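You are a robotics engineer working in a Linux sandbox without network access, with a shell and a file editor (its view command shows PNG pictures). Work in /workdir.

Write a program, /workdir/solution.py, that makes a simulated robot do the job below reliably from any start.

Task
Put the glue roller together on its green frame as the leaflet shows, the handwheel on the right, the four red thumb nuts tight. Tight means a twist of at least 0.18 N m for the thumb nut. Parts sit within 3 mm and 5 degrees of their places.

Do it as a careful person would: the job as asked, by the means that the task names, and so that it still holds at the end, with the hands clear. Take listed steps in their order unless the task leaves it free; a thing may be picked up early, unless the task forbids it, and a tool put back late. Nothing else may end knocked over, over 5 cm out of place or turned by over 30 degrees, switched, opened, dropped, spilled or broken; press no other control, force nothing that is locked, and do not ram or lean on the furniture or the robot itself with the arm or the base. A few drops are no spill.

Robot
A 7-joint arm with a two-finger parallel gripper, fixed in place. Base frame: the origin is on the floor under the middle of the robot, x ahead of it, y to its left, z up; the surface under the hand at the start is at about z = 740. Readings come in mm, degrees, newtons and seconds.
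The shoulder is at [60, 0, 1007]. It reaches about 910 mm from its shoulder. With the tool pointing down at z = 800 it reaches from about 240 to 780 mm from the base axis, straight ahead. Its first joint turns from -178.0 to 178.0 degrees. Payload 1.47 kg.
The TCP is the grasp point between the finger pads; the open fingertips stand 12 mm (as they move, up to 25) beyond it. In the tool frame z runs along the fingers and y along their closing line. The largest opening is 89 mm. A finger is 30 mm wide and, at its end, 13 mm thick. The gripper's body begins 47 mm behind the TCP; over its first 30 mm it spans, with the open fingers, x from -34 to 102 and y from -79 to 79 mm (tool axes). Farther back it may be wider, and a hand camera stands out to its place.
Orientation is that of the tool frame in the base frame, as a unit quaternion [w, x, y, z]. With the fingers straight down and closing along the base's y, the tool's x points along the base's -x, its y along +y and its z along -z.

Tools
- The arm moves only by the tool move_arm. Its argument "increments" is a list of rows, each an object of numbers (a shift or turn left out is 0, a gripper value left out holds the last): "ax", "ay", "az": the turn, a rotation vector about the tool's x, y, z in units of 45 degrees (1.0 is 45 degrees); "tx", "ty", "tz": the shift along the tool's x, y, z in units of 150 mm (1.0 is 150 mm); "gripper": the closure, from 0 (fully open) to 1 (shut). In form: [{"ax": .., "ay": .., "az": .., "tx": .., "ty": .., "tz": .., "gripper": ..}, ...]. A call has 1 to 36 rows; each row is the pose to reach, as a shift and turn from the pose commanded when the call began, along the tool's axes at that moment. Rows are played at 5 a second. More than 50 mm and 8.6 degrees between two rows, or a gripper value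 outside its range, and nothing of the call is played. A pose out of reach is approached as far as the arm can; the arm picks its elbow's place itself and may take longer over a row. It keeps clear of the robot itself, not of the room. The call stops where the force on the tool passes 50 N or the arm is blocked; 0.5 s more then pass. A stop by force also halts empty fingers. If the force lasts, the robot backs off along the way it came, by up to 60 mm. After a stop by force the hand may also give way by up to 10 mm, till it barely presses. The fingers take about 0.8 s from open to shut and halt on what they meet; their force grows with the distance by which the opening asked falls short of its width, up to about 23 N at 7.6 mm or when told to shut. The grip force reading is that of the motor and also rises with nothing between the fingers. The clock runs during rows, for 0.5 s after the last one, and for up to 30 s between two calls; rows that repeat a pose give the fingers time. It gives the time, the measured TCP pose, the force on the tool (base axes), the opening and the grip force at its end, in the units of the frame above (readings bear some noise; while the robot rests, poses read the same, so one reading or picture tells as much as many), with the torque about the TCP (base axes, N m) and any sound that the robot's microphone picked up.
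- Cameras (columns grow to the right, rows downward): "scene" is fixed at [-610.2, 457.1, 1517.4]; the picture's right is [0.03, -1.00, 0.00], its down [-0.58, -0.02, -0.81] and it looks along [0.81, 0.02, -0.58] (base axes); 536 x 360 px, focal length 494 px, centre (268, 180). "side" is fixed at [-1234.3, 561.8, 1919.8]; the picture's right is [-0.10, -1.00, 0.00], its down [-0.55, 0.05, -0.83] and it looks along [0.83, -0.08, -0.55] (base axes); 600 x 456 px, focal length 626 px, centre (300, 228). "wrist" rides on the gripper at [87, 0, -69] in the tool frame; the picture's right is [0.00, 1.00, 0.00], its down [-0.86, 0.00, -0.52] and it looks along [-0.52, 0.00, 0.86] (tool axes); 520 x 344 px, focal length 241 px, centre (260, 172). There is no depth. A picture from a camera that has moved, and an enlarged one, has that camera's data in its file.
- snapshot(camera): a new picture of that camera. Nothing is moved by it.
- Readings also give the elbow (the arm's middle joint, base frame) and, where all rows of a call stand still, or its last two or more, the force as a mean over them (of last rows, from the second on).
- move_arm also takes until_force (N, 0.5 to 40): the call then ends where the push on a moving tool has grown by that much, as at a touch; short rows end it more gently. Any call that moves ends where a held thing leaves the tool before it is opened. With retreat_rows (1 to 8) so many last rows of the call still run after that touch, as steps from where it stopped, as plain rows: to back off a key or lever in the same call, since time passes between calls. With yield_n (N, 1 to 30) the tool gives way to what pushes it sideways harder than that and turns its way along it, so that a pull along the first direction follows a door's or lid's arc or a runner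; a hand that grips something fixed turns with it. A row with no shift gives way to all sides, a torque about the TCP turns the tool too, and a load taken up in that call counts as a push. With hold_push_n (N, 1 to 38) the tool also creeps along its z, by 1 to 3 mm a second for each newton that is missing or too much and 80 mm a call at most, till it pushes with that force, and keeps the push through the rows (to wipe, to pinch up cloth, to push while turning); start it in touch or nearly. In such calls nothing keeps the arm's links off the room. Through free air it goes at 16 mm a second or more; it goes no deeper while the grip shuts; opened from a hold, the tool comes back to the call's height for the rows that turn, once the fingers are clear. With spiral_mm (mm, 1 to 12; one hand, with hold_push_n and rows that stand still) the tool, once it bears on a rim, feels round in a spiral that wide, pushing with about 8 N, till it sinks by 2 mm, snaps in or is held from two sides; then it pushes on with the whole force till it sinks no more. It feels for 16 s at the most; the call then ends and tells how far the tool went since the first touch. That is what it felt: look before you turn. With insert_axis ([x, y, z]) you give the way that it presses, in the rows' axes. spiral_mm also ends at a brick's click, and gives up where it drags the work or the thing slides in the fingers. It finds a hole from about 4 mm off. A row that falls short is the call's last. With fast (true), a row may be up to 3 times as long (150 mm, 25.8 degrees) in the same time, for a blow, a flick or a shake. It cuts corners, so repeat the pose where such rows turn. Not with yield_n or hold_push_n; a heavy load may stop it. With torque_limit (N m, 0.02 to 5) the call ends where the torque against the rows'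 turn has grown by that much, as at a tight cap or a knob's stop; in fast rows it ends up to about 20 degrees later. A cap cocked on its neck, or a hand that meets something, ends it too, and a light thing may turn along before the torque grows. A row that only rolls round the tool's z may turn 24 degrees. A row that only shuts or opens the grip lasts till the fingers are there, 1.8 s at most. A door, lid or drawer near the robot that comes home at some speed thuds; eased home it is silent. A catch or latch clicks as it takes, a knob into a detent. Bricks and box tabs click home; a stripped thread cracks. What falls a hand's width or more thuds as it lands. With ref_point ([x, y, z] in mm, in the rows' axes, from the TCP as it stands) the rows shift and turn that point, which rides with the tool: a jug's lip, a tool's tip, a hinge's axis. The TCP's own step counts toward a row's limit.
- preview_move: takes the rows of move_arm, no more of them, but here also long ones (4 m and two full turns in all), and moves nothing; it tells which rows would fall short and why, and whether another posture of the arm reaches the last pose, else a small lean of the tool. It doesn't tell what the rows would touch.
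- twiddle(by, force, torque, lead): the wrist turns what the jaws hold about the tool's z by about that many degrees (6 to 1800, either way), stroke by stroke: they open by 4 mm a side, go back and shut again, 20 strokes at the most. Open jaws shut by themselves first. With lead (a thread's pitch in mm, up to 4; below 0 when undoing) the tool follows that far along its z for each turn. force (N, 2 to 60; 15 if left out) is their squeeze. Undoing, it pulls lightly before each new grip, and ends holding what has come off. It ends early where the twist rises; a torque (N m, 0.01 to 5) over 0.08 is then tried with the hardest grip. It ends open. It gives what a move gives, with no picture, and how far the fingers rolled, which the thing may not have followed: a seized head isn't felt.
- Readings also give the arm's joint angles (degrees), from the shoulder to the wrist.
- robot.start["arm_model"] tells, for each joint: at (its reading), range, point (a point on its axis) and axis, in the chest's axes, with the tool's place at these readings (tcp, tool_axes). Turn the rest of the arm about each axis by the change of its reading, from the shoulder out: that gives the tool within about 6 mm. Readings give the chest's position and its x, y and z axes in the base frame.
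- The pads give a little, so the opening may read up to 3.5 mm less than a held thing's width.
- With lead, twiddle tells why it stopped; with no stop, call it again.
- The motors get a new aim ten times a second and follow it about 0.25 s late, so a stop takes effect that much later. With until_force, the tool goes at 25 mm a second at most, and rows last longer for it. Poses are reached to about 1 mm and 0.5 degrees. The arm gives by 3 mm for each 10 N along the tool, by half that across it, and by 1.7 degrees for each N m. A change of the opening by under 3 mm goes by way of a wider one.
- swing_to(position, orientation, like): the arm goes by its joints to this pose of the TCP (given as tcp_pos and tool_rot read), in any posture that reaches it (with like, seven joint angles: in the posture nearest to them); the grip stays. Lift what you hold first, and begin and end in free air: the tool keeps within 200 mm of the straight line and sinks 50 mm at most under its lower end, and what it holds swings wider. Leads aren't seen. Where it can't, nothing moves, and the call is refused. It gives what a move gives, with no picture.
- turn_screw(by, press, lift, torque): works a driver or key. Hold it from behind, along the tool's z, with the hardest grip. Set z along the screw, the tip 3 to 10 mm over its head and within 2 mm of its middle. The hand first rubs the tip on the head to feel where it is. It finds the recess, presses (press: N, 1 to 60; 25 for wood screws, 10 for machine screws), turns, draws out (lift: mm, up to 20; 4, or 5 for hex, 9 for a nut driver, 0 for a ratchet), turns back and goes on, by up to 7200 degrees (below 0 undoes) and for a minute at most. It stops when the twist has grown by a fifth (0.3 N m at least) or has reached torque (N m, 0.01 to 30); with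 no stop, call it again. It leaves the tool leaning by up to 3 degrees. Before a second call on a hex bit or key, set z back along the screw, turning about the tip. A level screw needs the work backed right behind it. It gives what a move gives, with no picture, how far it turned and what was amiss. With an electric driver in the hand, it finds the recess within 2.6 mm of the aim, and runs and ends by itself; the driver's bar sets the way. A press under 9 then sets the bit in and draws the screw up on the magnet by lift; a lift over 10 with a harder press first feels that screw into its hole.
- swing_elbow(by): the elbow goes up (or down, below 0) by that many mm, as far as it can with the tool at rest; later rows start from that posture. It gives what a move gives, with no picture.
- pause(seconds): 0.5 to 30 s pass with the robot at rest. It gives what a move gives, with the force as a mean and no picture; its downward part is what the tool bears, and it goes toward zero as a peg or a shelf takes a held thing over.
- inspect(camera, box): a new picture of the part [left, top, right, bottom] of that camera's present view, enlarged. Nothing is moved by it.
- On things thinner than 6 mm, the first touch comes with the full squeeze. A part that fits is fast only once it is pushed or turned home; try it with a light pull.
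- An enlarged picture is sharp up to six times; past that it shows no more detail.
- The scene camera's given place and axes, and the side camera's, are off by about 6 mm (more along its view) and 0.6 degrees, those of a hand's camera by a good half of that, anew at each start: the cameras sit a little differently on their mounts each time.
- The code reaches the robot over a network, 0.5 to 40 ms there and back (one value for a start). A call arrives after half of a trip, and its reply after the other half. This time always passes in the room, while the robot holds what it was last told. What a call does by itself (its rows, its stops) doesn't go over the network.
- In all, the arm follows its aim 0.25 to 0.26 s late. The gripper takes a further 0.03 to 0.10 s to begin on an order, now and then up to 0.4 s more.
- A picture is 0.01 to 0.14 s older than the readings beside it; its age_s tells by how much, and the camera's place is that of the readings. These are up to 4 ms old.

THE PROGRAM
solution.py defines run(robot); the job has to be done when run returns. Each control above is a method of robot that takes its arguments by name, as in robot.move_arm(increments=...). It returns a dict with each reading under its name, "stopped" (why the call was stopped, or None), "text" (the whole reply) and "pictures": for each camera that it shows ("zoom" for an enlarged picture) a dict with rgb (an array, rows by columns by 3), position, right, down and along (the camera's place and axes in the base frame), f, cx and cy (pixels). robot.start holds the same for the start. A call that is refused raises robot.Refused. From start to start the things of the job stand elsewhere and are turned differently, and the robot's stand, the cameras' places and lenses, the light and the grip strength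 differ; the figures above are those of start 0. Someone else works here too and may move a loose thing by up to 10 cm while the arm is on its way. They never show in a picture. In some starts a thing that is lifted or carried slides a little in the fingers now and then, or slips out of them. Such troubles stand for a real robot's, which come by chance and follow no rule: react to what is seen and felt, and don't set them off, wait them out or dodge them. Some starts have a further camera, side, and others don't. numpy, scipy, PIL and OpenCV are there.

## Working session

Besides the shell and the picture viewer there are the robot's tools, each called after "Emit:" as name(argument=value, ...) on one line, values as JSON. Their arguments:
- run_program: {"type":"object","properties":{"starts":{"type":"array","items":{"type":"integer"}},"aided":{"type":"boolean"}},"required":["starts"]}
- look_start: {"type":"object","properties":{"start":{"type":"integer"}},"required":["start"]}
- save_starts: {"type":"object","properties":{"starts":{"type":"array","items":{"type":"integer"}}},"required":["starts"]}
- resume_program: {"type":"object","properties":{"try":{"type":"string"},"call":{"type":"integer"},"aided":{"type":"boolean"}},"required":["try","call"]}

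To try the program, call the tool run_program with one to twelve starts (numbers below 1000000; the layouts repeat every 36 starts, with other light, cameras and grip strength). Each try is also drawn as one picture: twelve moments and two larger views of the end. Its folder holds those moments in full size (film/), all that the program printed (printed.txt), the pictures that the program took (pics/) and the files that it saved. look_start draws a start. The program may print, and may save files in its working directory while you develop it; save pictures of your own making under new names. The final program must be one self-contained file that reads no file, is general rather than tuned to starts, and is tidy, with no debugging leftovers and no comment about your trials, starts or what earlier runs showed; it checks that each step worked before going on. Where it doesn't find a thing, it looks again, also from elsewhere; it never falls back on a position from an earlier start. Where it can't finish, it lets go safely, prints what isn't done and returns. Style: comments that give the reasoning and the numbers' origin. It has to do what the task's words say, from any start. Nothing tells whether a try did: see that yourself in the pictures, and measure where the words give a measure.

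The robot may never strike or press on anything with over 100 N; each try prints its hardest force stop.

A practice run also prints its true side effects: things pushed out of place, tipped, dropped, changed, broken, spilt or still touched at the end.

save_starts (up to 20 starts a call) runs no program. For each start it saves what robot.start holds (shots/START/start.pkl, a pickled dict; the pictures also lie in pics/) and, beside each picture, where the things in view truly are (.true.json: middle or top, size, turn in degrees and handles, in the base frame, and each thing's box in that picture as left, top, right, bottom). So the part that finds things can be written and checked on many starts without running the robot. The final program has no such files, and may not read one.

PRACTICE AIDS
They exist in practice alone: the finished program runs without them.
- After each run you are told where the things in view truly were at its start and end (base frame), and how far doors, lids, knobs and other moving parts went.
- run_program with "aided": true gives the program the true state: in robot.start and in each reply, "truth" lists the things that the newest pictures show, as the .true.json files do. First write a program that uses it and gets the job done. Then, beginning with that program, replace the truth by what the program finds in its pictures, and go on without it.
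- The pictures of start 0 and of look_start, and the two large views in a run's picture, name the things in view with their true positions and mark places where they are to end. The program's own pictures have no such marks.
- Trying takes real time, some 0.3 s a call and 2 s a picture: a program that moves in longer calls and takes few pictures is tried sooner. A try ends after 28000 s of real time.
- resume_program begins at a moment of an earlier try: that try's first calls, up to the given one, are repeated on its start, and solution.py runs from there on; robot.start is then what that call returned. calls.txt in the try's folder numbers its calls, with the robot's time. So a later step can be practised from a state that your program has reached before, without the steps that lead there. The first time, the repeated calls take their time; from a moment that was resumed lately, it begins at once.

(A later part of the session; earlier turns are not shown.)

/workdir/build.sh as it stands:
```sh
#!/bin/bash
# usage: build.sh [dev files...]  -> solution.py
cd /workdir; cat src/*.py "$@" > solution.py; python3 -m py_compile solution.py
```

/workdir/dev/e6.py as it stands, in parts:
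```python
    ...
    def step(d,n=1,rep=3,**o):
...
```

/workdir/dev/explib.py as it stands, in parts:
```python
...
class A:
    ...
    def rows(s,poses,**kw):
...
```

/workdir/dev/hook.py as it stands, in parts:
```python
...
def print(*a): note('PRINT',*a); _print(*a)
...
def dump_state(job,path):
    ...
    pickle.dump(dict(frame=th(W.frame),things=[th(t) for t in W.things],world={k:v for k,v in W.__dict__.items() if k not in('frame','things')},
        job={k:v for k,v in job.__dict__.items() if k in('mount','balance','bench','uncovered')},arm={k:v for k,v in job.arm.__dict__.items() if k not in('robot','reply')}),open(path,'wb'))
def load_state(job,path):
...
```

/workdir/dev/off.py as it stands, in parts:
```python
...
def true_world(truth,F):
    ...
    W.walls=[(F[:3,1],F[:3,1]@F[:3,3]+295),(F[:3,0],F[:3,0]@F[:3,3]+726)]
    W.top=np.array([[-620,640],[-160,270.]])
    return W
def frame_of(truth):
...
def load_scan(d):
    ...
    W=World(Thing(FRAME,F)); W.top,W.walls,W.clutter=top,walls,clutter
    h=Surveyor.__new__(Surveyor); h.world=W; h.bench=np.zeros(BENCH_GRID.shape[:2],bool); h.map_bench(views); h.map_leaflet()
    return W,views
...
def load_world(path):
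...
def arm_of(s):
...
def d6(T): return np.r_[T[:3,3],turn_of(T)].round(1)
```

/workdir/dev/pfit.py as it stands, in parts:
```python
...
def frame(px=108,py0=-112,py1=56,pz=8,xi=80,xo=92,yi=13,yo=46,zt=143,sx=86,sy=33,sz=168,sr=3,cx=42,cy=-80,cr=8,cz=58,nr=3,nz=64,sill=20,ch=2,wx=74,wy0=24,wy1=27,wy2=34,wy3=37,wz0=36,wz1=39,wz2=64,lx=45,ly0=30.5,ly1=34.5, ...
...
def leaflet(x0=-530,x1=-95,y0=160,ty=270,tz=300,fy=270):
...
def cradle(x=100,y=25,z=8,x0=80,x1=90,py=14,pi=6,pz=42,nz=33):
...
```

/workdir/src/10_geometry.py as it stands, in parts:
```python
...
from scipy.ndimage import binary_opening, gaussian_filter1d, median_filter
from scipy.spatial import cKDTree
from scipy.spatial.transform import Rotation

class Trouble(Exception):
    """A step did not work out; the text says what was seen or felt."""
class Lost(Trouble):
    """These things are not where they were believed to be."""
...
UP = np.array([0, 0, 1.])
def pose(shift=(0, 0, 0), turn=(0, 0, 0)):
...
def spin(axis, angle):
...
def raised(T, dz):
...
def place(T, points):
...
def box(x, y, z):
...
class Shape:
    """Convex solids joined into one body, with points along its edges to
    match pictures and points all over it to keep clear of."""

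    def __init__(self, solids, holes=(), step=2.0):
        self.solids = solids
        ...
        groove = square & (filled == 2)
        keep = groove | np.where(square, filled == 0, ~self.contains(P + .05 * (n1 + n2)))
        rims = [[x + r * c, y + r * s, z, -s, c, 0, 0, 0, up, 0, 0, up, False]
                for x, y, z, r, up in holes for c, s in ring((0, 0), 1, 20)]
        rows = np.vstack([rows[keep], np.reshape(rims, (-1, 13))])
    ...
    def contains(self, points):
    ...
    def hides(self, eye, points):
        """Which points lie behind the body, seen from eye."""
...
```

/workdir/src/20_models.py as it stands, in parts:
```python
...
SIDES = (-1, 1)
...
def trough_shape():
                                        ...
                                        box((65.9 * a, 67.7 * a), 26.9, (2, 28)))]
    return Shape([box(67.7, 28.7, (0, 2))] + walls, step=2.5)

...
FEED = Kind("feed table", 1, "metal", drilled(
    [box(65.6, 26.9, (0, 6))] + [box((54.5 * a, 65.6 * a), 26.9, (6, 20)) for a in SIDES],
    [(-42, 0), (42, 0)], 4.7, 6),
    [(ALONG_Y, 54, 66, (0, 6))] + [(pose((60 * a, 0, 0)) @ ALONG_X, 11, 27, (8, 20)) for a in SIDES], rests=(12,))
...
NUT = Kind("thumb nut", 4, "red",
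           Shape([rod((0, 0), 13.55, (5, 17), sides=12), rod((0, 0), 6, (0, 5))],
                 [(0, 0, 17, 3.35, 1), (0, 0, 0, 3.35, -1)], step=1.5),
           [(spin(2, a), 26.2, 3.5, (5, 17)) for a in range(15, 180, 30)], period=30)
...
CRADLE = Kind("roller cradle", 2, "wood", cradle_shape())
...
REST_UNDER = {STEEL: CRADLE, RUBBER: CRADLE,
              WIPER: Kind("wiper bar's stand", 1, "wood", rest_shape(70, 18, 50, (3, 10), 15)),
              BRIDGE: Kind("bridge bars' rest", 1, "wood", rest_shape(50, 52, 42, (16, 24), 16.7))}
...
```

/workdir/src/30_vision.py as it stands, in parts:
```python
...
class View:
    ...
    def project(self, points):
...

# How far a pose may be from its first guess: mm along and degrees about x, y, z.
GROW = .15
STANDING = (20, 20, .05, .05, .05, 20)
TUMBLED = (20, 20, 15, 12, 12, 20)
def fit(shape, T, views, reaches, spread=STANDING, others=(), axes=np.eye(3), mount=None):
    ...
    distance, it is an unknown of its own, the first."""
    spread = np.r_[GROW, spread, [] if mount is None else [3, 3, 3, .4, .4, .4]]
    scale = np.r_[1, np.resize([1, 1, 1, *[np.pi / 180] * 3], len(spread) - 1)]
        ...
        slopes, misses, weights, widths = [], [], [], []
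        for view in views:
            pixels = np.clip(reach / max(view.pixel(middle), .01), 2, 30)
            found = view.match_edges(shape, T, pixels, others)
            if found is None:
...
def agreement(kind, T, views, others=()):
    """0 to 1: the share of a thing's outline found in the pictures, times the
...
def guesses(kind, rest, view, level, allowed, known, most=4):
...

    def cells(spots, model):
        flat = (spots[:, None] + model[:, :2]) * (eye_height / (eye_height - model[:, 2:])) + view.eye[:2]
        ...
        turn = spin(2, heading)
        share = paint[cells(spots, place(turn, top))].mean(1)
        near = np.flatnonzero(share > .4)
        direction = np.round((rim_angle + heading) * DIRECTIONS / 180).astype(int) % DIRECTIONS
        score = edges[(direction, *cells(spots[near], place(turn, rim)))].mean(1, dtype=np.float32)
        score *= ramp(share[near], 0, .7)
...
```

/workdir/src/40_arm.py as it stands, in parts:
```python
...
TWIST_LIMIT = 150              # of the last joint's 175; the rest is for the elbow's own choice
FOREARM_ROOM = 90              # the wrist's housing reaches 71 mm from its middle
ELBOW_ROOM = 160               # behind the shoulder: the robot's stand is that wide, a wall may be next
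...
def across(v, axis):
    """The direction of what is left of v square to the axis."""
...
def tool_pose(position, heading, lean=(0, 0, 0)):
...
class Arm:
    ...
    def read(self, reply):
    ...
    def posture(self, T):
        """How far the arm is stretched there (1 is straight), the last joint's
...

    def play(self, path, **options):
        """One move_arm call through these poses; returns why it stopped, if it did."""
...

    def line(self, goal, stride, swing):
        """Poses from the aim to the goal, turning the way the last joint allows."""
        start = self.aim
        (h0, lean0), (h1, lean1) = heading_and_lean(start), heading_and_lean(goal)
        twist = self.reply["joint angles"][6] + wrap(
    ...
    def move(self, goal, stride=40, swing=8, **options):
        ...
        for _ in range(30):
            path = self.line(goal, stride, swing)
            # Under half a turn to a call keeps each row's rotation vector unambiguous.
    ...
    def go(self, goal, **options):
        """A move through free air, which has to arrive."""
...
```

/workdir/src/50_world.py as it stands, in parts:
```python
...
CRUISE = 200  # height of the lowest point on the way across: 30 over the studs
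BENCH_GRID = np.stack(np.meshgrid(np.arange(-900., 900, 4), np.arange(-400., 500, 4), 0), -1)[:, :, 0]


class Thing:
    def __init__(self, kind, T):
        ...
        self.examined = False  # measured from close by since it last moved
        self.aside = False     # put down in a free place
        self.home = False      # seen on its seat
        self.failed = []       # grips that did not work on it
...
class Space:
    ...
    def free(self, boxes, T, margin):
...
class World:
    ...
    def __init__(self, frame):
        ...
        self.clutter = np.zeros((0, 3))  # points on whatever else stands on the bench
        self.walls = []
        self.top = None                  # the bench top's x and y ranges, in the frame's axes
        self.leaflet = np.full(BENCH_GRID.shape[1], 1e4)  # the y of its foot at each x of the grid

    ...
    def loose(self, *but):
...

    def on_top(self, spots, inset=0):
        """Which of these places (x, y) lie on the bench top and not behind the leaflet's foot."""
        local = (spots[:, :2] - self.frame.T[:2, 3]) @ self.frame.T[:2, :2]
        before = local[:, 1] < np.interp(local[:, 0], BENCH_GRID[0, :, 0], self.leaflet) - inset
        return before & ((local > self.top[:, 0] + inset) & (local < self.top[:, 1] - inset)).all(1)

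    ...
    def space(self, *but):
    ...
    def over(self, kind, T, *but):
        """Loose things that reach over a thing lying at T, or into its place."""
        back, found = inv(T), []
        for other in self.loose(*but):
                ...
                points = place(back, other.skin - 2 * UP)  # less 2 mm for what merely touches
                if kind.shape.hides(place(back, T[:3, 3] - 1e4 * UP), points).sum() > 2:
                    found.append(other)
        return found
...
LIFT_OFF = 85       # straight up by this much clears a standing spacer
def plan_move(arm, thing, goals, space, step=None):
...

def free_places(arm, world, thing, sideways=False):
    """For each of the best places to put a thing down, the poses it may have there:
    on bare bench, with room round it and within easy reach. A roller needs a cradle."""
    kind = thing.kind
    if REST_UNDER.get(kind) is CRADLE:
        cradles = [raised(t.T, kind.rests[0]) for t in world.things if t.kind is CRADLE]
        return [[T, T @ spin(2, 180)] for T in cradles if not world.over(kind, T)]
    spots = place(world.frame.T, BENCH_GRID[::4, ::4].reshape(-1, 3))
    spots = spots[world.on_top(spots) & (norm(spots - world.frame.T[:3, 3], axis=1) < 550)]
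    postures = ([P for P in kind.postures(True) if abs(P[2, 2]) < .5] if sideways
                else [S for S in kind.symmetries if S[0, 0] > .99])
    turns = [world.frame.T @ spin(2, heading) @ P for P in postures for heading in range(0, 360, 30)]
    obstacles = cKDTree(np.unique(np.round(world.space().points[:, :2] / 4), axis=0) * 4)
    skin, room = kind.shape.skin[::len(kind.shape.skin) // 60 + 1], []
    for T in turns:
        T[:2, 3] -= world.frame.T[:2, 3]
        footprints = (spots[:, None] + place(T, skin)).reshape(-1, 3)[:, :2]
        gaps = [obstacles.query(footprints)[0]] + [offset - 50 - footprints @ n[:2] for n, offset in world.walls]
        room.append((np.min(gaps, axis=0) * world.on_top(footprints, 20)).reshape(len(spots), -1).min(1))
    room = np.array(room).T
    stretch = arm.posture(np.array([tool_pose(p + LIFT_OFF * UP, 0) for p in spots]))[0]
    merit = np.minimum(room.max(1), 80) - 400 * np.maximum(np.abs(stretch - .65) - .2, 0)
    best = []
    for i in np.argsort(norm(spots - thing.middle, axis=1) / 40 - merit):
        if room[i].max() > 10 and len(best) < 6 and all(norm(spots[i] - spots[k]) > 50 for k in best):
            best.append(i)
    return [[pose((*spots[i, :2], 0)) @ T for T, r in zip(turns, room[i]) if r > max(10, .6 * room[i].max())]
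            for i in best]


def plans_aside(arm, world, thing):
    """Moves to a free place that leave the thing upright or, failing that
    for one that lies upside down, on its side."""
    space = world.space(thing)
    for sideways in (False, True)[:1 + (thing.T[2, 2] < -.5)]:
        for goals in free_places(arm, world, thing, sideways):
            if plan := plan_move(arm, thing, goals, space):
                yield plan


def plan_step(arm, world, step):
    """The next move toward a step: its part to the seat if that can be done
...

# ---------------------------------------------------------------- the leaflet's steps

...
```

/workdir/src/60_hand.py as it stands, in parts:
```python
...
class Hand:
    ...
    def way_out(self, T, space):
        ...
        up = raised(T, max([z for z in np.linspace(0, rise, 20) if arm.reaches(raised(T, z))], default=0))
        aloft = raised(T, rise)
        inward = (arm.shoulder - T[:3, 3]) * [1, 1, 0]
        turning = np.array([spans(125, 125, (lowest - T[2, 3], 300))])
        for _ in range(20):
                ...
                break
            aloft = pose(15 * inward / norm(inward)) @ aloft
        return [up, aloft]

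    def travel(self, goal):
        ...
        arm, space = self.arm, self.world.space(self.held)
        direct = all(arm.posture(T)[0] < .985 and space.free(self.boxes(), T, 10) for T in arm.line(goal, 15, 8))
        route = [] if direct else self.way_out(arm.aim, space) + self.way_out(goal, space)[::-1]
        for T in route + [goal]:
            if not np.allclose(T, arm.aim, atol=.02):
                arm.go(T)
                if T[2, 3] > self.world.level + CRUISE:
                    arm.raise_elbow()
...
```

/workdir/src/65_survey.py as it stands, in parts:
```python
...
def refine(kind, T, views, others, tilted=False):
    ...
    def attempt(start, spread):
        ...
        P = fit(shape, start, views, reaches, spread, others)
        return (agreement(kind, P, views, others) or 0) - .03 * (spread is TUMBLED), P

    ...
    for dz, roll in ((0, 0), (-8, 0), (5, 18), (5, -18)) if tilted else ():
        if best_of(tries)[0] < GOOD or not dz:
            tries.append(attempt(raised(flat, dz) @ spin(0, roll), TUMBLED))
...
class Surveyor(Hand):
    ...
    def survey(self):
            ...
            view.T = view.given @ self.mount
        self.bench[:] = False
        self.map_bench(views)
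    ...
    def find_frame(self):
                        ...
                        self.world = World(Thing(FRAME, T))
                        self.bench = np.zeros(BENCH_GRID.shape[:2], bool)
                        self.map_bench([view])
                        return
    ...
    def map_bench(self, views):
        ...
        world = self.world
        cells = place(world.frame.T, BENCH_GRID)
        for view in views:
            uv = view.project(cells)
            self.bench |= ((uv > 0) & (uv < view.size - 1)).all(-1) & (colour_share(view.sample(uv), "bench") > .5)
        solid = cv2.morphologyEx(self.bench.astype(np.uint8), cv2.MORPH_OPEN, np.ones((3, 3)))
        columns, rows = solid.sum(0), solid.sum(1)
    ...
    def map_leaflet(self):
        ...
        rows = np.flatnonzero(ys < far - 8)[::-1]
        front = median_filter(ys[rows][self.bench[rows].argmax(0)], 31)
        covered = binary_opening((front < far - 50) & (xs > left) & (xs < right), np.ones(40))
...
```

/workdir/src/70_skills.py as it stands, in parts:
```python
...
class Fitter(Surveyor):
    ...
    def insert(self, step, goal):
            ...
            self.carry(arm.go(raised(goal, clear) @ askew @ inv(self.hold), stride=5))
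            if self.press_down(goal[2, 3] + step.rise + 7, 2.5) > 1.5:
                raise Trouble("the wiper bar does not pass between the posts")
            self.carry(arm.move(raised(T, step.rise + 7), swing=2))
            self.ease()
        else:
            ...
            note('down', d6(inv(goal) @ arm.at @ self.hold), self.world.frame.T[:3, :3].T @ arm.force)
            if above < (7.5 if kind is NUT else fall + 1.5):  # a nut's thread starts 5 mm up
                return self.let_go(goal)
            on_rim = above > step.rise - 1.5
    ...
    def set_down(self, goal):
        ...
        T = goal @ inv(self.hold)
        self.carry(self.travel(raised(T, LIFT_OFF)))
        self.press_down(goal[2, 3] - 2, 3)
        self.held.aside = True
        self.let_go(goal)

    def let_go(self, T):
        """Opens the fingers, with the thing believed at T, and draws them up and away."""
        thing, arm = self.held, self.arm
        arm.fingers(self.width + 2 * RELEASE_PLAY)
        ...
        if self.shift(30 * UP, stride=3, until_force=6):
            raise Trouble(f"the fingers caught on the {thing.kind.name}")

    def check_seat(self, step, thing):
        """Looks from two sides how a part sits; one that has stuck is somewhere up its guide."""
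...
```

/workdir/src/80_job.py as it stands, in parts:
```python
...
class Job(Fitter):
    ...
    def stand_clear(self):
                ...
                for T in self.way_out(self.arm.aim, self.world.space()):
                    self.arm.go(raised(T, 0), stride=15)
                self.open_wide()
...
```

View /workdir/pics/m.png

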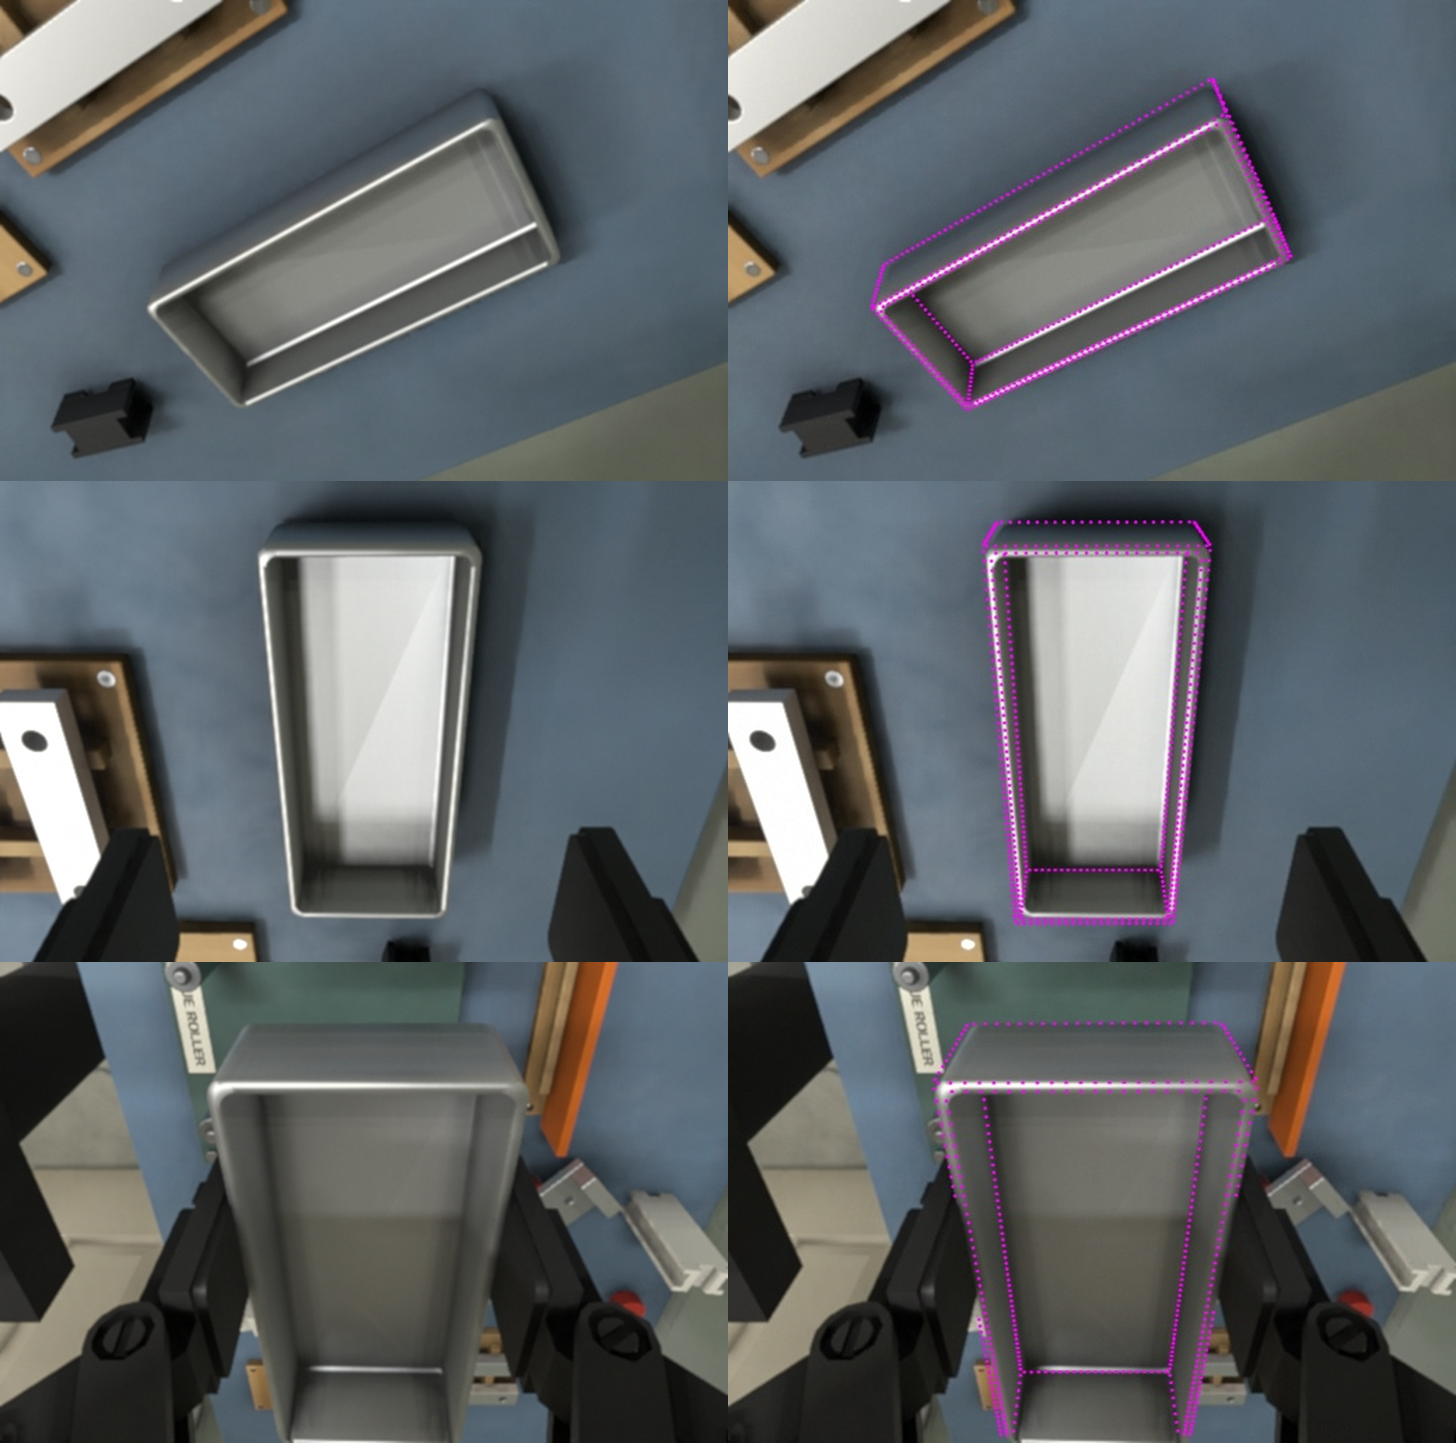

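```bash
cd /workdir && python3 - <<'E'
import re
def sub(f,a,b):
    s=open(f).read(); assert s.count(a)==1,(f,a,s.count(a)); open(f,'w').write(s.replace(a,b))
sub('src/10_geometry.py','''    match pictures and points all over it to keep clear of."""

    def __init__(self, solids, holes=(), step=2.0):''','''    match pictures and points all over it to keep clear of. A rounded one
    shows no upright edges."""

    def __init__(self, solids, holes=(), step=2.0, rounded=False):''')
sub('src/10_geometry.py','''~self.contains(P + .05 * (n1 + n2)))
''','''~self.contains(P + .05 * (n1 + n2)))
        keep &= np.abs(rows[:, 5]) * rounded < .5
''')
sub('src/20_models.py','Shape([box(67.7, 28.7, (0, 2))] + walls, step=2.5)','Shape([box(67.7, 28.7, (0, 2))] + walls, step=2.5, rounded=True)')
sub('src/30_vision.py','''# How far a pose may be from its first guess: mm along and degrees about x, y, z.
GROW = .15
''','''BLOOM = .4  # mm by which an outline may look stouter or slimmer than it is
# How far a pose may be from its first guess: mm along and degrees about x, y, z.
''')
sub('src/30_vision.py','np.r_[GROW,','np.r_[BLOOM,')
sub('src/65_survey.py','''        if best_of(tries)[0] < GOOD or not dz:''','''        if best_of(tries)[0] < GOOD or kind is FEED and not dz:  # it often lies aslant on other parts''')
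sub('src/65_survey.py','''        return (agreement(kind, P, views, others) or 0) - .03 * (spread is TUMBLED), P''','''        return (agreement(kind, P, views, others) or 0) - (.03 if kind is FEED else .08) * (spread is TUMBLED), P''')
sub('src/40_arm.py','FOREARM_ROOM = 90 ','FOREARM_ROOM = 80 ')
sub('src/40_arm.py','''    def line(self, goal, stride, swing):
        """Poses from the aim to the goal, turning the way the last joint allows."""
        start = self.aim
''','''    def line(self, start, goal, stride, swing):
        """Poses on the way to the goal, turning the way the last joint allows."""
''')
sub('src/40_arm.py','path = self.line(goal, stride, swing)','path = self.line(self.aim, goal, stride, swing)')
sub('src/60_hand.py','''        aloft = raised(T, rise)
        inward = (arm.shoulder - T[:3, 3]) * [1, 1, 0]
''','''        aloft = raised(T, rise)
''')
sub('src/60_hand.py','''            aloft = pose(15 * inward / norm(inward)) @ aloft
        return [up, aloft]
''','''            aloft = arm.drawn_in(aloft, 15)
        return [up, aloft]

    def way_across(self, start, end):
        """A leaning hand swings its wrist outward as it turns, so it may have to cross nearer the robot."""
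        arm = self.arm
        for d in range(0, 200, 20):
            ends = [arm.drawn_in(T, d * (arm.posture(T)[0] > .7)) for T in (start, end)]
            if arm.posture(np.array(arm.line(*ends, 30, 8)))[0].max() < .98:
                break
        return ends
''')
sub('src/60_hand.py','''        direct = all(arm.posture(T)[0] < .985 and space.free(self.boxes(), T, 10) for T in arm.line(goal, 15, 8))
        route = [] if direct else self.way_out(arm.aim, space) + self.way_out(goal, space)[::-1]
''','''        route = []
        if not all(arm.posture(T)[0] < .985 and space.free(self.boxes(), T, 10) for T in arm.line(arm.aim, goal, 15, 8)):
            out, back = self.way_out(arm.aim, space), self.way_out(goal, space)[::-1]
            route = out + self.way_across(out[-1], back[0]) + back
''')
sub('src/40_arm.py','''    def play(self''','''    def drawn_in(self, T, by):
        """The pose shifted level toward the shoulder."""
        return pose(by * across(self.shoulder - T[:3, 3], UP)) @ T

    def play(self''')
sub('src/70_skills.py','''            raise Trouble(f"the fingers caught on the {thing.kind.name}")
''','''            raise Trouble(f"the fingers caught on the {thing.kind.name}")
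        self.shift((LIFT_OFF - 30) * UP, stride=10, until_force=6)
''')
E
time bash dev/st2.sh runs/017_start6 runs/019_start{38,44,47,58,61,68,71}
```

```text
runs/017_start6 6 31s 21 | thumb  e[-61.9 -20.7  -1.6] a3 m0.95 tilt0 
     extra: thumb [266. 226.] 0.98 roller[-280.  -81.] 0.00 roller[-280.    6.] 0.00 wiper [ -0. 120.] 0.00 bridge[360. 100.] 0.00 feed t[400. -45.] 0.00
runs/019_start44 8 30s 22 | thumb  e[ 0.9  2.6 -1.5] a-2 m0.82 tilt0 
     extra: thumb [194. 186.] 0.93 roller[-280.  -81.] 0.00 roller[-280.    5.] 0.00 wiper [  0. 119.] 0.00 bridge[360. 100.] 0.00 feed t[400. -45.] 0.00
runs/019_start58 22 31s 22 |  
     extra: thumb [226. 118.] 0.97 roller[-280.  -80.] 0.00 roller[-280.    6.] 0.00 wiper [  0. 120.] 0.00 bridge[360.  99.] 0.00 feed t[400. -46.] 0.00
runs/019_start68 32 27s 22 |  
     extra: thumb [233. 112.] 0.84 roller[-280.  -80.] 0.00 roller[-280.    6.] 0.00 wiper [ -0. 120.] 0.00 bridge[366. 100.] 0.00 feed t[400. -45.] 0.00
runs/019_start38 2 30s 22 |  
     extra: thumb [190.  28.] 0.92 roller[-280.  -80.] 0.00 roller[-280.    6.] 0.00 wiper [ -0. 120.] 0.00 bridge[360. 100.] 0.00 feed t[400. -45.] 0.00
runs/019_start47 11 29s 22 |  
     extra: thumb [309. -10.] 0.97 roller[-280.  -81.] 0.00 roller[-280.    6.] 0.00 wiper [ -0. 120.] 0.00 bridge[360. 100.] 0.00 feed t[400. -45.] 0.00
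runs/019_start61 25 25s 22 |  
     extra: thumb [215. 214.] 0.94 roller[-280.  -81.] 0.00 roller[-280.    5.] 0.00 wiper [ -0. 119.] 0.00 bridge[360. 100.] 0.00 feed t[400. -46.] 0.00
runs/019_start71 35 27s 22 |  
     extra: thumb [212. 156.] 0.97 roller[-280.  -81.] 0.00 roller[-280.    5.] 0.00 wiper [  0. 119.] 0.00 bridge[360.  99.] 0.00 feed t[400. -46.] 0.00
real	2m1.188s
user	3m48.277s
sys	0m1.610s
```

```bash
cd /workdir && cat > /tmp/a.py <<'E'
exec(open('/workdir/dev/off.py').read())
W,S=load_world('runs/021_start42/state4.pkl'); arm=arm_of(42); F=W.frame.T
for t in W.things: print(t.kind.name,d6(inv(F)@t.T),t.home,t.examined)
print('shoulder',place(inv(F),arm.shoulder))
b=S['job']['bench']; im=(b[::-1]*255).astype('uint8'); im=cv2.cvtColor(im,cv2.COLOR_GRAY2RGB)
for t in W.things:
    for p in place(inv(F),t.skin): im[int(len(b)-1-round((p[1]+400)/4)),int(round((p[0]+900)/4))]=(255,0,0)
Image.fromarray(im[30:-30,40:-40]).resize((370*3,165*3),0).save('pics/m.png')
feed=[t for t in W.things if t.kind is FEED][0]
feed.T=F@pose((166.1,115.1,15.3),(-3.2,19,130.6))
t=time.time(); p,s=plan_step(arm,W,STEPS[4]); print(p.thing.kind.name,s,p.cost,p.grip.width,time.time()-t)
feed.T=F@pose([258.1, 98.5, 10.1],[-18.8, 17.5, -85.4])
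print('up',feed.T[:3,2])
for g in free_places(arm,W,feed): print(len(g),place(inv(F),g[0][:3,3]),plan_move(arm,feed,g,W.space(feed)), plan_move(arm,feed,g,W.space(*W.loose())))
E
python3 /tmp/a.py
```

```text
orange wiper bar [  -0.1  119.7    8.1    0.     0.1 -179.9] False False
rubber roller [-280.2    5.8   37.9    0.     0.  -180. ] False False
feed table [165.5 115.3  15.3  -3.2  19.  130.5] False False
steel glue roller [ 0.  0. 49. -0.  0. -0.] True True
glue trough [  0.   0.  12.   0.   0. 180.] True True
bridge bar [334.9  99.4  16.9  -0.   -0.  179.9] False False
white spacer block [153.7 214.8   0.2  -0.   -0.  172.4] False False
bridge bar [385.   99.6  16.9  -0.   -0.  180. ] False False
white spacer block [ 201.   -84.     0.1    0.     0.  -168.7] False False
black bearing block [503.2  -5.4   0.2  -0.   -0.  166.5] False False
thumb nut [153.7  53.9   0.1  -0.   -0.  111. ] False False
brass bearing block [ 85.   0.  29.   0.   0. 180.] True True
thumb nut [265.4 225.4   0.2  -0.   -0.  101.1] False False
black bearing block [ 141.4 -104.5    0.     0.     0.  -176.1] False False
brass bearing block [-85.   0.  29.  -0.   0.  -0.] True True
thumb nut [229.   99.    0.2  -0.   -0.  109.2] False False
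thumb nut [133.4 115.5   0.1  -0.   -0.   91.1] False False
roller cradle [-280.3  -80.4   -0.2    0.    -0.     0.1] False False
roller cradle [-280.2    5.9   -0.1    0.     0.  -180. ] False False
wiper bar's stand [  -0.1  119.7    0.1    0.     0.  -179.9] False False
bridge bars' rest [359.9  99.5   0.2  -0.   -0.  179.9] False False
feed table's rest [ 399.6  -45.5    0.2    0.     0.  -180. ] False False
shoulder [ 169.58 -400.2   267.24]
black bearing block False 4.414771068268587 34 29.030863523483276
up [ 0.03 -0.4   0.92]
5 [492.   128.     0.28] <__main__.Plan object at 0x7f17a11bfc50> <__main__.Plan object at 0x7f17a0dde650>
2 [236.   -32.     0.09] <__main__.Plan object at 0x7f17a0dde650> <__main__.Plan object at 0x7f17a1107d10>
2 [300.   -64.     0.11] <__main__.Plan object at 0x7f17a0de5e10> <__main__.Plan object at 0x7f17a0de5f20>
1 [444.   144.     0.27] <__main__.Plan object at 0x7f17a0d5eb50> <__main__.Plan object at 0x7f17a0d5f250>
1 [140.   192.     0.15] <__main__.Plan object at 0x7f17b2f96c60> <__main__.Plan object at 0x7f17a116ac60>
1 [524.    -0.     0.24] <__main__.Plan object at 0x7f17a0dd2270> <__main__.Plan object at 0x7f17a0dd2510>
```

View /workdir/pics/m.png

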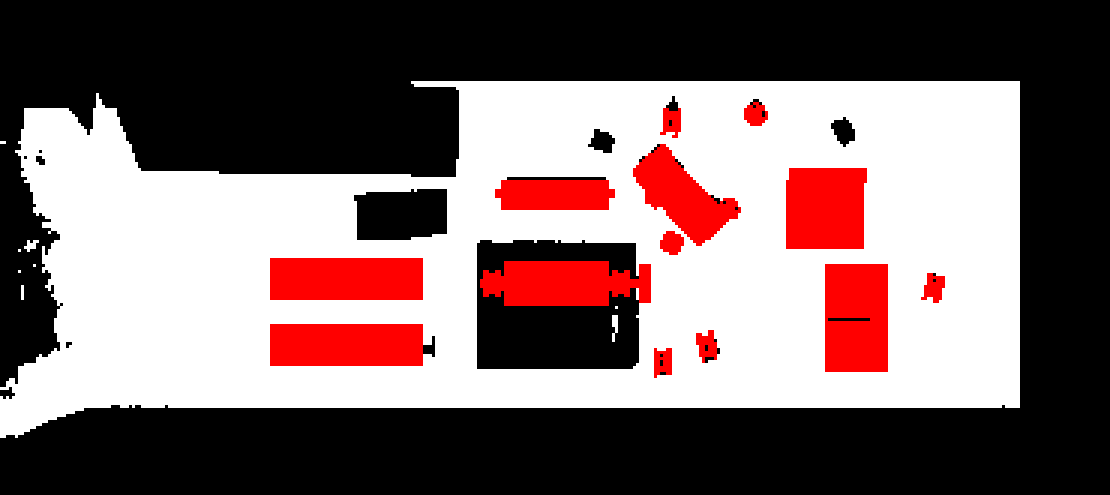

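```bash
cd /workdir && python3 - <<'E'
def sub(f,a,b):
    s=open(f).read(); assert s.count(a)==1,(f,a,s.count(a)); open(f,'w').write(s.replace(a,b))
f='src/50_world.py'
s=open(f).read()
a=s.index('def free_places'); b=s.index('# ---------------------------------------------------------------- the leaflet')
new='''def free_places(arm, world, thing, sideways=False):
    """For each of the best places to put a thing down, the poses it may have there:
    on bare bench, with room round it and within easy reach. A roller needs a cradle."""
    kind, F = thing.kind, world.frame.T
    if REST_UNDER.get(kind) is CRADLE:
        cradles = [raised(t.T, kind.rests[0]) for t in world.things if t.kind is CRADLE]
        return [[T, T @ spin(2, 180)] for T in cradles if not world.over(kind, T)]
    bare = world.bench.copy()
    bare[cells(place(inv(F), world.space().points))] = False
    distance = cv2.distanceTransform(bare.astype(np.uint8), cv2.DIST_L2, 5) * CELL
    spots = BENCH_GRID[::3, ::3][bare[::3, ::3] & (np.abs(BENCH_GRID[::3, ::3, 0]) < 560)]
    postures = ([P for P in kind.postures(True) if abs(P[2, 2]) < .5] if sideways
                else [S for S in kind.symmetries if S[0, 0] > .99])
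    turns = [spin(2, heading) @ P for P in postures for heading in range(0, 360, 30)]
    footprints = [np.unique(np.round(place(T, kind.shape.skin) * [1, 1, 0] / 6), axis=0) * 6 for T in turns]
    room = np.array([distance[cells(spots[:, None] + footprint)].min(1) for footprint in footprints]).T
    stretch = arm.posture(np.array([tool_pose(p + LIFT_OFF * UP, 0) for p in place(F, spots)]))[0]
    merit = np.minimum(room.max(1), 70) - 400 * np.maximum(np.abs(stretch - .65) - .2, 0)
    best = []
    for i in np.argsort(norm(place(F, spots) - thing.middle, axis=1) / 40 - merit):
        if room[i].max() > 12 and len(best) < 8 and all(norm(spots[i] - spots[k]) > 60 for k in best):
            best.append(i)
    return [[F @ pose(spots[i]) @ T for T, r in zip(turns, room[i]) if r > max(12, .5 * room[i].max())] for i in best]


def plans_aside(arm, world, thing, *without):
    """Moves to a free place that leave the thing upright or, failing that
    for one that has tumbled, on another side."""
    space = world.space(thing, *without)
    for sideways in (False, True)[:1 + (thing.T[2, 2] < .5)]:
        for goals in free_places(arm, world, thing, sideways):
            if plan := plan_move(arm, thing, goals, space):
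                yield plan


def plan_step(arm, world, step):
    """The next move toward a step: its part to the seat if that can be done at
    once, else the part to a free place for a fresh grip, else out of the way
    with what hinders either. Returns the plan and whether it ends on the seat."""
    kind, seat = step.kind, world.frame.T @ pose(step.seat)
    parts = sorted((t for t in world.loose() if t.kind is kind), key=lambda t: (not t.examined, -abs(t.T[2, 2])))

    def to_seat(thing, *without):
        if not world.over(kind, thing.T, thing, *without) + world.over(kind, seat, thing, *without):
            return plan_move(arm, thing, [seat @ S for S in kind.symmetries], world.space(thing, *without), step)

    def aside(thing, *without):
        if not world.over(thing.kind, thing.T, thing, *without):
            return next(plans_aside(arm, world, thing, *without), None)

    def for_fresh_grip(thing, *without):
        if not world.over(kind, thing.T, thing, *without):
            return next((plan for plan in plans_aside(arm, world, thing, *without)
                         if abs(plan.goal[2, 2]) < .5 or to_seat(Thing(kind, plan.goal), thing, *without)), None)

    def hindrances(move, thing):
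        """The fewest loose things that must go for the move to work. The hand needs about 130 mm round it."""
        def gap(other):
            return min(thing.kind.shape.distance(place(inv(T), other.skin)).min() for T in (thing.T, seat))

        near = sorted((t for t in world.loose(thing) if gap(t) < 130), key=gap)
        if not move(thing, *near):
            return []
        for other in near[::-1]:
            if move(thing, *(t for t in near if t is not other)):
                near.remove(other)
        return near

    for move, thing in itertools.product((to_seat, for_fresh_grip), parts):
        if plan := move(thing):
            return plan, move is to_seat
    for move, thing in itertools.product((to_seat, for_fresh_grip, aside), parts):
        queue = hindrances(move, thing) or [thing] * (move is aside)
        for other in queue:  # it grows by what hinders the hindrances
            if plan := aside(other):
                return plan, False
            queue += [t for t in hindrances(aside, other) if t not in queue]
    raise Trouble(f"there is no room to take hold of the {kind.name} and seat it")


'''
s=s[:a]+new+s[b:]
open(f,'w').write(s)
sub(f,'''BENCH_GRID = np.stack(np.meshgrid(np.arange(-900., 900, 4), np.arange(-400., 500, 4), 0), -1)[:, :, 0]
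''','''CELL = 4      # of the bench's map, which is laid out in the frame's axes
BENCH_GRID = np.stack(np.meshgrid(np.arange(-900., 900, CELL), np.arange(-400., 500, CELL), 0), -1)[:, :, 0]


def cells(points):
    """The map's rows and columns at these points."""
    col, row = np.moveaxis(np.round((points - BENCH_GRID[0, 0])[..., :2] / CELL).astype(int), -1, 0)
    return np.clip(row, 0, len(BENCH_GRID) - 1), np.clip(col, 0, BENCH_GRID.shape[1] - 1)
''')
sub(f,'''        self.aside = False     # put down in a free place
''','')
sub(f,'''        self.walls = []
''','''        self.walls = []
        self.bench = np.zeros(BENCH_GRID.shape[:2], bool)  # where the bare top has been seen
''')
sub(f,'''    def on_top(self, spots, inset=0):''','''    def on_top(self, spots):''')
sub(f,'''self.leaflet) - inset
        return before & ((local > self.top[:, 0] + inset) & (local < self.top[:, 1] - inset)).all(1)''','''self.leaflet)
        return before & ((local > self.top[:, 0]) & (local < self.top[:, 1])).all(1)''')
f='src/65_survey.py'
sub(f,'''                        self.bench = np.zeros(BENCH_GRID.shape[:2], bool)
''','')
sub(f,'self.bench[:] = False','self.world.bench[:] = False')
sub(f,'''        cells = place(world.frame.T, BENCH_GRID)
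        for view in views:
            uv = view.project(cells)
            self.bench |=''','''        for view in views:
            uv = view.project(place(world.frame.T, BENCH_GRID))
            world.bench |=''')
sub(f,'self.bench.astype','world.bench.astype')
sub(f,'self.bench[rows]','self.world.bench[rows]')
sub('src/30_vision.py','def cells(spots, model):','def shown_at(spots, model):')
sub('src/30_vision.py','paint[cells(spots','paint[shown_at(spots')
sub('src/30_vision.py','*cells(spots[near]','*shown_at(spots[near]')
sub('src/70_skills.py','''        self.held.aside = True
''','')
sub('src/10_geometry.py','from scipy.spatial import cKDTree\n','')
sub('dev/off.py',"h.bench=np.zeros(BENCH_GRID.shape[:2],bool); ","")
for f in ('dev/off.py',):
    sub(f,"    W.top=np.array([[-620,640],[-160,270.]])\n","""    W.top=np.array([[-620,620],[-160,270.]]); W.leaflet[(BENCH_GRID[0,:,0]>-575)&(BENCH_GRID[0,:,0]<-140)]=158
    W.bench=W.on_top(place(F,BENCH_GRID.reshape(-1,3))).reshape(W.bench.shape); W.bench[cells(place(inv(F),W.space().points))]=False
""")
E
cat > /tmp/a.py <<'E'
exec(open('/workdir/dev/off.py').read())
W,S=load_world('runs/021_start42/state4.pkl'); arm=arm_of(42); F=W.frame.T; W.bench=S['job']['bench']
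feed=[t for t in W.things if t.kind is FEED][0]
for T in (F@pose((166.1,115.1,15.3),(-3.2,19,130.6)),F@pose([258.1, 98.5, 10.1],[-18.8, 17.5, -85.4])):
    feed.T=T
    t=time.time(); p,s=plan_step(arm,W,STEPS[4]); print(p.thing.kind.name,d6(inv(F)@p.thing.T),s,p.cost,p.grip.width,d6(inv(F)@p.goal),time.time()-t)
    for g in free_places(arm,W,feed): print(len(g),place(inv(F),g[0][:3,3]),bool(plan_move(arm,feed,g,W.space(feed))))
E
python3 /tmp/a.py
```

```text
Traceback (most recent call last):
  File "/tmp/a.py", line 6, in <module>
    t=time.time(); p,s=plan_step(arm,W,STEPS[4]); print(p.thing.kind.name,d6(inv(F)@p.thing.T),s,p.cost,p.grip.width,d6(inv(F)@p.goal),time.time()-t)
                       ~~~~~~~~~^^^^^^^^^^^^^^^^
  File "/workdir/src/50_world.py", line 312, in plan_step
    raise Trouble(f"there is no room to take hold of the {kind.name} and seat it")
Trouble: there is no room to take hold of the feed table and seat it
```

```bash
cd /workdir && cat > /tmp/a.py <<'E'
exec(open('/workdir/dev/off.py').read())
W,S=load_world('runs/021_start42/state4.pkl'); arm=arm_of(42); F=W.frame.T; W.bench=S['job']['bench']
feed=[t for t in W.things if t.kind is FEED][0]
for T in (F@pose((166.1,115.1,15.3),(-3.2,19,130.6)),F@pose([258.1, 98.5, 10.1],[-18.8, 17.5, -85.4])):
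    feed.T=T
    print('over',[(t.kind.name,d6(inv(F)@t.T)) for t in W.over(FEED,T,feed)])
    seat=F@pose(STEPS[4].seat)
    print(plan_move(arm,feed,[seat@S for S in FEED.symmetries],W.space(feed),STEPS[4]),plan_move(arm,feed,[seat@S for S in FEED.symmetries],W.space(*W.loose()),STEPS[4]))
    t=time.time()
    for g in free_places(arm,W,feed): print(len(g),place(inv(F),g[0][:3,3]),bool(plan_move(arm,feed,g,W.space(feed))),bool(plan_move(arm,feed,g,W.space(*W.loose()))),time.time()-t)
E
python3 /tmp/a.py
```

```text
over [('thumb nut', array([133.4, 115.5,   0.1,  -0. ,  -0. ,  91.1]))]
<__main__.Plan object at 0x7fc22bb36990> <__main__.Plan object at 0x7fc22b6ecc30>
6 [504. 140.   0.] True True 1.2788357734680176
2 [288. -64.   0.] True True 1.8695144653320312
6 [516.  80.   0.] True True 3.1934173107147217
4 [252.  -4.   0.] True True 3.7118051052093506
2 [-36. 188.   0.] True True 4.331713914871216
6 [528. -76.   0.] True True 5.4452056884765625
2 [456. 188.   0.] True True 6.215674638748169
2 [516. 200.   0.] True True 7.253411293029785
over []
None None
6 [504. 140.   0.] True True 1.2785322666168213
6 [516.  80.   0.] True True 2.262017011642456
2 [300. -64.   0.] True True 3.1324477195739746
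2 [252. -16.   0.] True True 3.876845598220825
6 [528. -76.   0.] True True 4.947600364685059
2 [-36. 188.   0.] True True 6.015640497207642
2 [456. 188.   0.] True True 6.806279420852661
2 [516. 200.   0.] True True 7.606211423873901
```

```bash
cd /workdir && python3 - <<'E'
def sub(f,a,b):
    s=open(f).read(); assert s.count(a)==1,(f,a,s.count(a)); open(f,'w').write(s.replace(a,b))
f='src/50_world.py'
sub(f,'''        """Loose things that reach over a thing lying at T, or into its place."""
''','''        """Loose things that reach over a thing lying at T, or into its place, rather than lie under it."""
''')
sub(f,'''                if kind.shape.hides(place(back, T[:3, 3] - 1e4 * UP), points).sum() > 2:
''','''                above, below = [kind.shape.hides(place(back, T[:3, 3] + a * 1e4 * UP), points).sum() for a in SIDES]
                if above > 2 + below / 4:
''')
E
cat > /tmp/a.py <<'E'
exec(open('/workdir/dev/off.py').read())
W,S=load_world('runs/021_start42/state4.pkl'); arm=arm_of(42); F=W.frame.T; W.bench=S['job']['bench']
feed=[t for t in W.things if t.kind is FEED][0]
for T in (F@pose((166.1,115.1,15.3),(-3.2,19,130.6)),F@pose([258.1, 98.5, 10.1],[-18.8, 17.5, -85.4])):
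    feed.T=T
    for o in W.loose(feed):
        P=place(inv(T),o.skin-2*UP); ab=[FEED.shape.hides(place(inv(T), T[:3, 3] + a * 1e4 * UP), P).sum() for a in SIDES]
        if any(ab): print(o.kind.name,ab,FEED.shape.distance(place(inv(T),o.skin)).min())
    t=time.time(); p,s=plan_step(arm,W,STEPS[4]); print(p.thing.kind.name,d6(inv(F)@p.thing.T),s,p.cost,p.grip.width,d6(inv(F)@p.goal),time.time()-t)
E
python3 /tmp/a.py; export OMP_NUM_THREADS=1 OPENBLAS_NUM_THREADS=1; (python3 dev/ptest.py "range(0,36,2)" > /tmp/o1 2>&1 & python3 dev/ptest.py "range(1,36,2)" > /tmp/o2 2>&1; wait); cat /tmp/o1 /tmp/o2 | cut -c1-330
```

```text
thumb nut [np.int64(0), np.int64(47)] -0.6888835723897202
thumb nut [np.int64(6), np.int64(132)] -2.992005180631054
feed table [166.1 115.1  15.3  -3.2  19.  130.6] True 8.969936097729999 54 [  0. -80.  66.   0.   0. 180.] 0.9192590713500977
thumb nut [np.int64(0), np.int64(62)] -0.18217174176743356
feed table [258.1  98.5  10.1 -18.8  17.5 -85.4] False 11.047622475905523 11 [504. 140.   0.  -0.   0. -60.] 2.6216979026794434
0 16s 
2 19s black:park black [19 81]->[276 -88] c11 p5 w34 l0 5s | thumb:park thumb [ 19 237]->[288 -88] c13 p8 w26 l30 1s | thumb:park thumb [155 -44]->[288 -88] c8 p8 w26 l0 1s
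4 9s 
6 7s 
8 9s thumb:park thumb [147  47]->[504  80] c9 p5 w26 l0 1s
10 8s 
12 10s brass:park brass [ 57 228]->[276 -88] c12 p8 w34 l40 3s
14 8s 
16 9s glue :park glue  [-228   80]->[516 140] c8 p5 w58 l10 2s
18 7s 
20 11s brass:seat [475  -7]->[85  0] c31 p3.5 w20 l40 4s
22 15s steel:park white [128  -6]->[-468   -4] c5 p8 w34 l10 4s | thumb:park thumb [126  50]->[-468   32] c14 p3.5 w26 l10 3s
24 9s glue :park glue  [-268  108]->[-468  -40] c6 p8 w2 l0 2s
26 13s brass:park brass [199 220]->[528 -88] c9 p8 w34 l30 3s | glue :park glue  [ 11 201]->[528 -52] c8 p8 w2 l20 2s | thumb:park thumb [165 142]->[528 -88] c7 p8 w26 l0 1s
28 8s thumb:park thumb [159   5]->[228 -52] c8 p8 w26 l0 1s
30 14s black:park black [13 89]->[528 -16] c8 p5 w34 l10 4s
32 9s thumb:park thumb [144 -18]->[276 -88] c11 p8 w26 l10 2s
34 11s black:park black [  21 -149]->[528 -64] c5 p8 w34 l0 2s
1 14s 
3 8s 
5 8s 
7 21s brass:park brass [ -78 -132]->[192  56] c8 p8 w34 l20 5s | glue :park glue  [-262  104]->[216  80] c6 p8 w2 l0 3s
9 7s 
11 12s brass:park brass [247 218]->[ 516 -100] c8 p8 w20 l30 3s | glue :park glue  [-368   90]->[ 528 -100] c17 p3.5 w2 l30 1s | thumb:park thumb [128  90]->[288  -4] c8 p8 w26 l0 1s | thumb:park thumb [163 150]->[288  -4] c9 p8 w26 l10 1s
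13 11s brass:park brass [192 213]->[228 116] c5 p8 w34 l0 3s
15 9s feed :park feed  [216 217]->[528  56] c12 p8 w11 l20 1s | thumb:park thumb [156   3]->[240  20] c8 p8 w26 l0 1s | thumb:park thumb [104 225]->[240  20] c11 p8 w26 l10 1s
17 7s 
19 10s brass:park brass [ 55 205]->[-468  -76] c9 p8 w20 l30 3s
21 10s glue :park glue  [-203   99]->[-480  -16] c5 p8 w2 l0 3s
23 7s 
25 9s glue :park glue  [-247   82]->[312 -40] c8 p8 w2 l10 2s | thumb:park thumb [165 196]->[ 300 -100] c9 p8 w26 l10 1s
27 11s thumb:park thumb [ 22 230]->[528  32] c10 p5 w26 l0 1s
29 14s brass:park brass [-122  107]->[528  32] c15 p5 w34 l40 5s | thumb:park thumb [142 -33]->[528 -28] c11 p8 w26 l10 2s
31 11s brass:park brass [188 191]->[264   8] c8 p8 w20 l20 2s | thumb:park thumb [149  42]->[264   8] c8 p8 w26 l0 1s
33 11s glue :park glue  [-277   85]->[528 104] c11 p5 w2 l10 2s | thumb:park thumb [-21 181]->[504 104] c8 p8 w26 l0 1s
35 21s brass:park brass [221 224]->[540 -76] c7 p8 w20 l10 3s | glue :park glue  [-261   83]->[264 -64] c10 p5 w58 l20 4s | thumb:park thumb [148  20]->[540 -76] c10 p8 w26 l10 2s | thumb:park thumb [115  93]->[540 -76] c9 p5 w26 l0 1s
```

```bash
cd /workdir && python3 - <<'E'
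def sub(f,a,b):
    s=open(f).read(); assert s.count(a)==1,(f,a,s.count(a)); open(f,'w').write(s.replace(a,b))
f='src/70_skills.py'
sub(f,'''        self.carry(self.travel(raised(T, LIFT_OFF)))
        self.press_down(goal[2, 3] - 2, 3)
        self.let_go(goal)
''','''        self.carry(self.travel(raised(T, LIFT_OFF)))
        self.check_hold()
        self.carry(self.arm.go(raised(goal, 40) @ inv(self.hold), stride=10))
        if self.press_down(goal[2, 3] - 2, 3) > 9:
            self.world.bench[cells(place(inv(self.world.frame.T) @ goal, self.held.kind.shape.skin))] = False
            raise Trouble(f"something is in the place where the {self.held.kind.name} was to be put down")
        self.let_go(goal)
''')
sub(f,'''            if self.press_down(goal[2, 3] + step.rise + 7, 2.5) > 1.5:
                raise Trouble("the wiper bar does not pass between the posts")
            self.carry(arm.move(raised(T, step.rise + 7), swing=2))
''','''            if self.press_down(goal[2, 3] + step.rise + 15, 2.5) > 1.5:
                raise Trouble("the wiper bar does not pass between the posts")
            self.carry(arm.move(raised(T, step.rise + 15), swing=2))
''')
sub(f,'''            if above < (7.5 if kind is NUT else fall + 1.5):  # a nut's thread starts 5 mm up
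''','''            # A nut's thread starts 5 mm up; a part that is well down its guide slides on by itself.
            if above < (7.5 if kind is NUT else max(fall + 1.5, min(step.fall, 6))):
''')
sub('src/50_world.py','''    raise Trouble(f"there is no room to take hold''','''    raise Lost(parts, f"there is no room to take hold''')
sub('src/80_job.py','self.arm.go(raised(T, 0), stride=15)','self.arm.go(T, stride=15)')
sub('dev/hook.py',"('mount','balance','bench','uncovered')","('mount','balance','uncovered')")
E
./build.sh dev/hook.py
```

```text
(no output)
```

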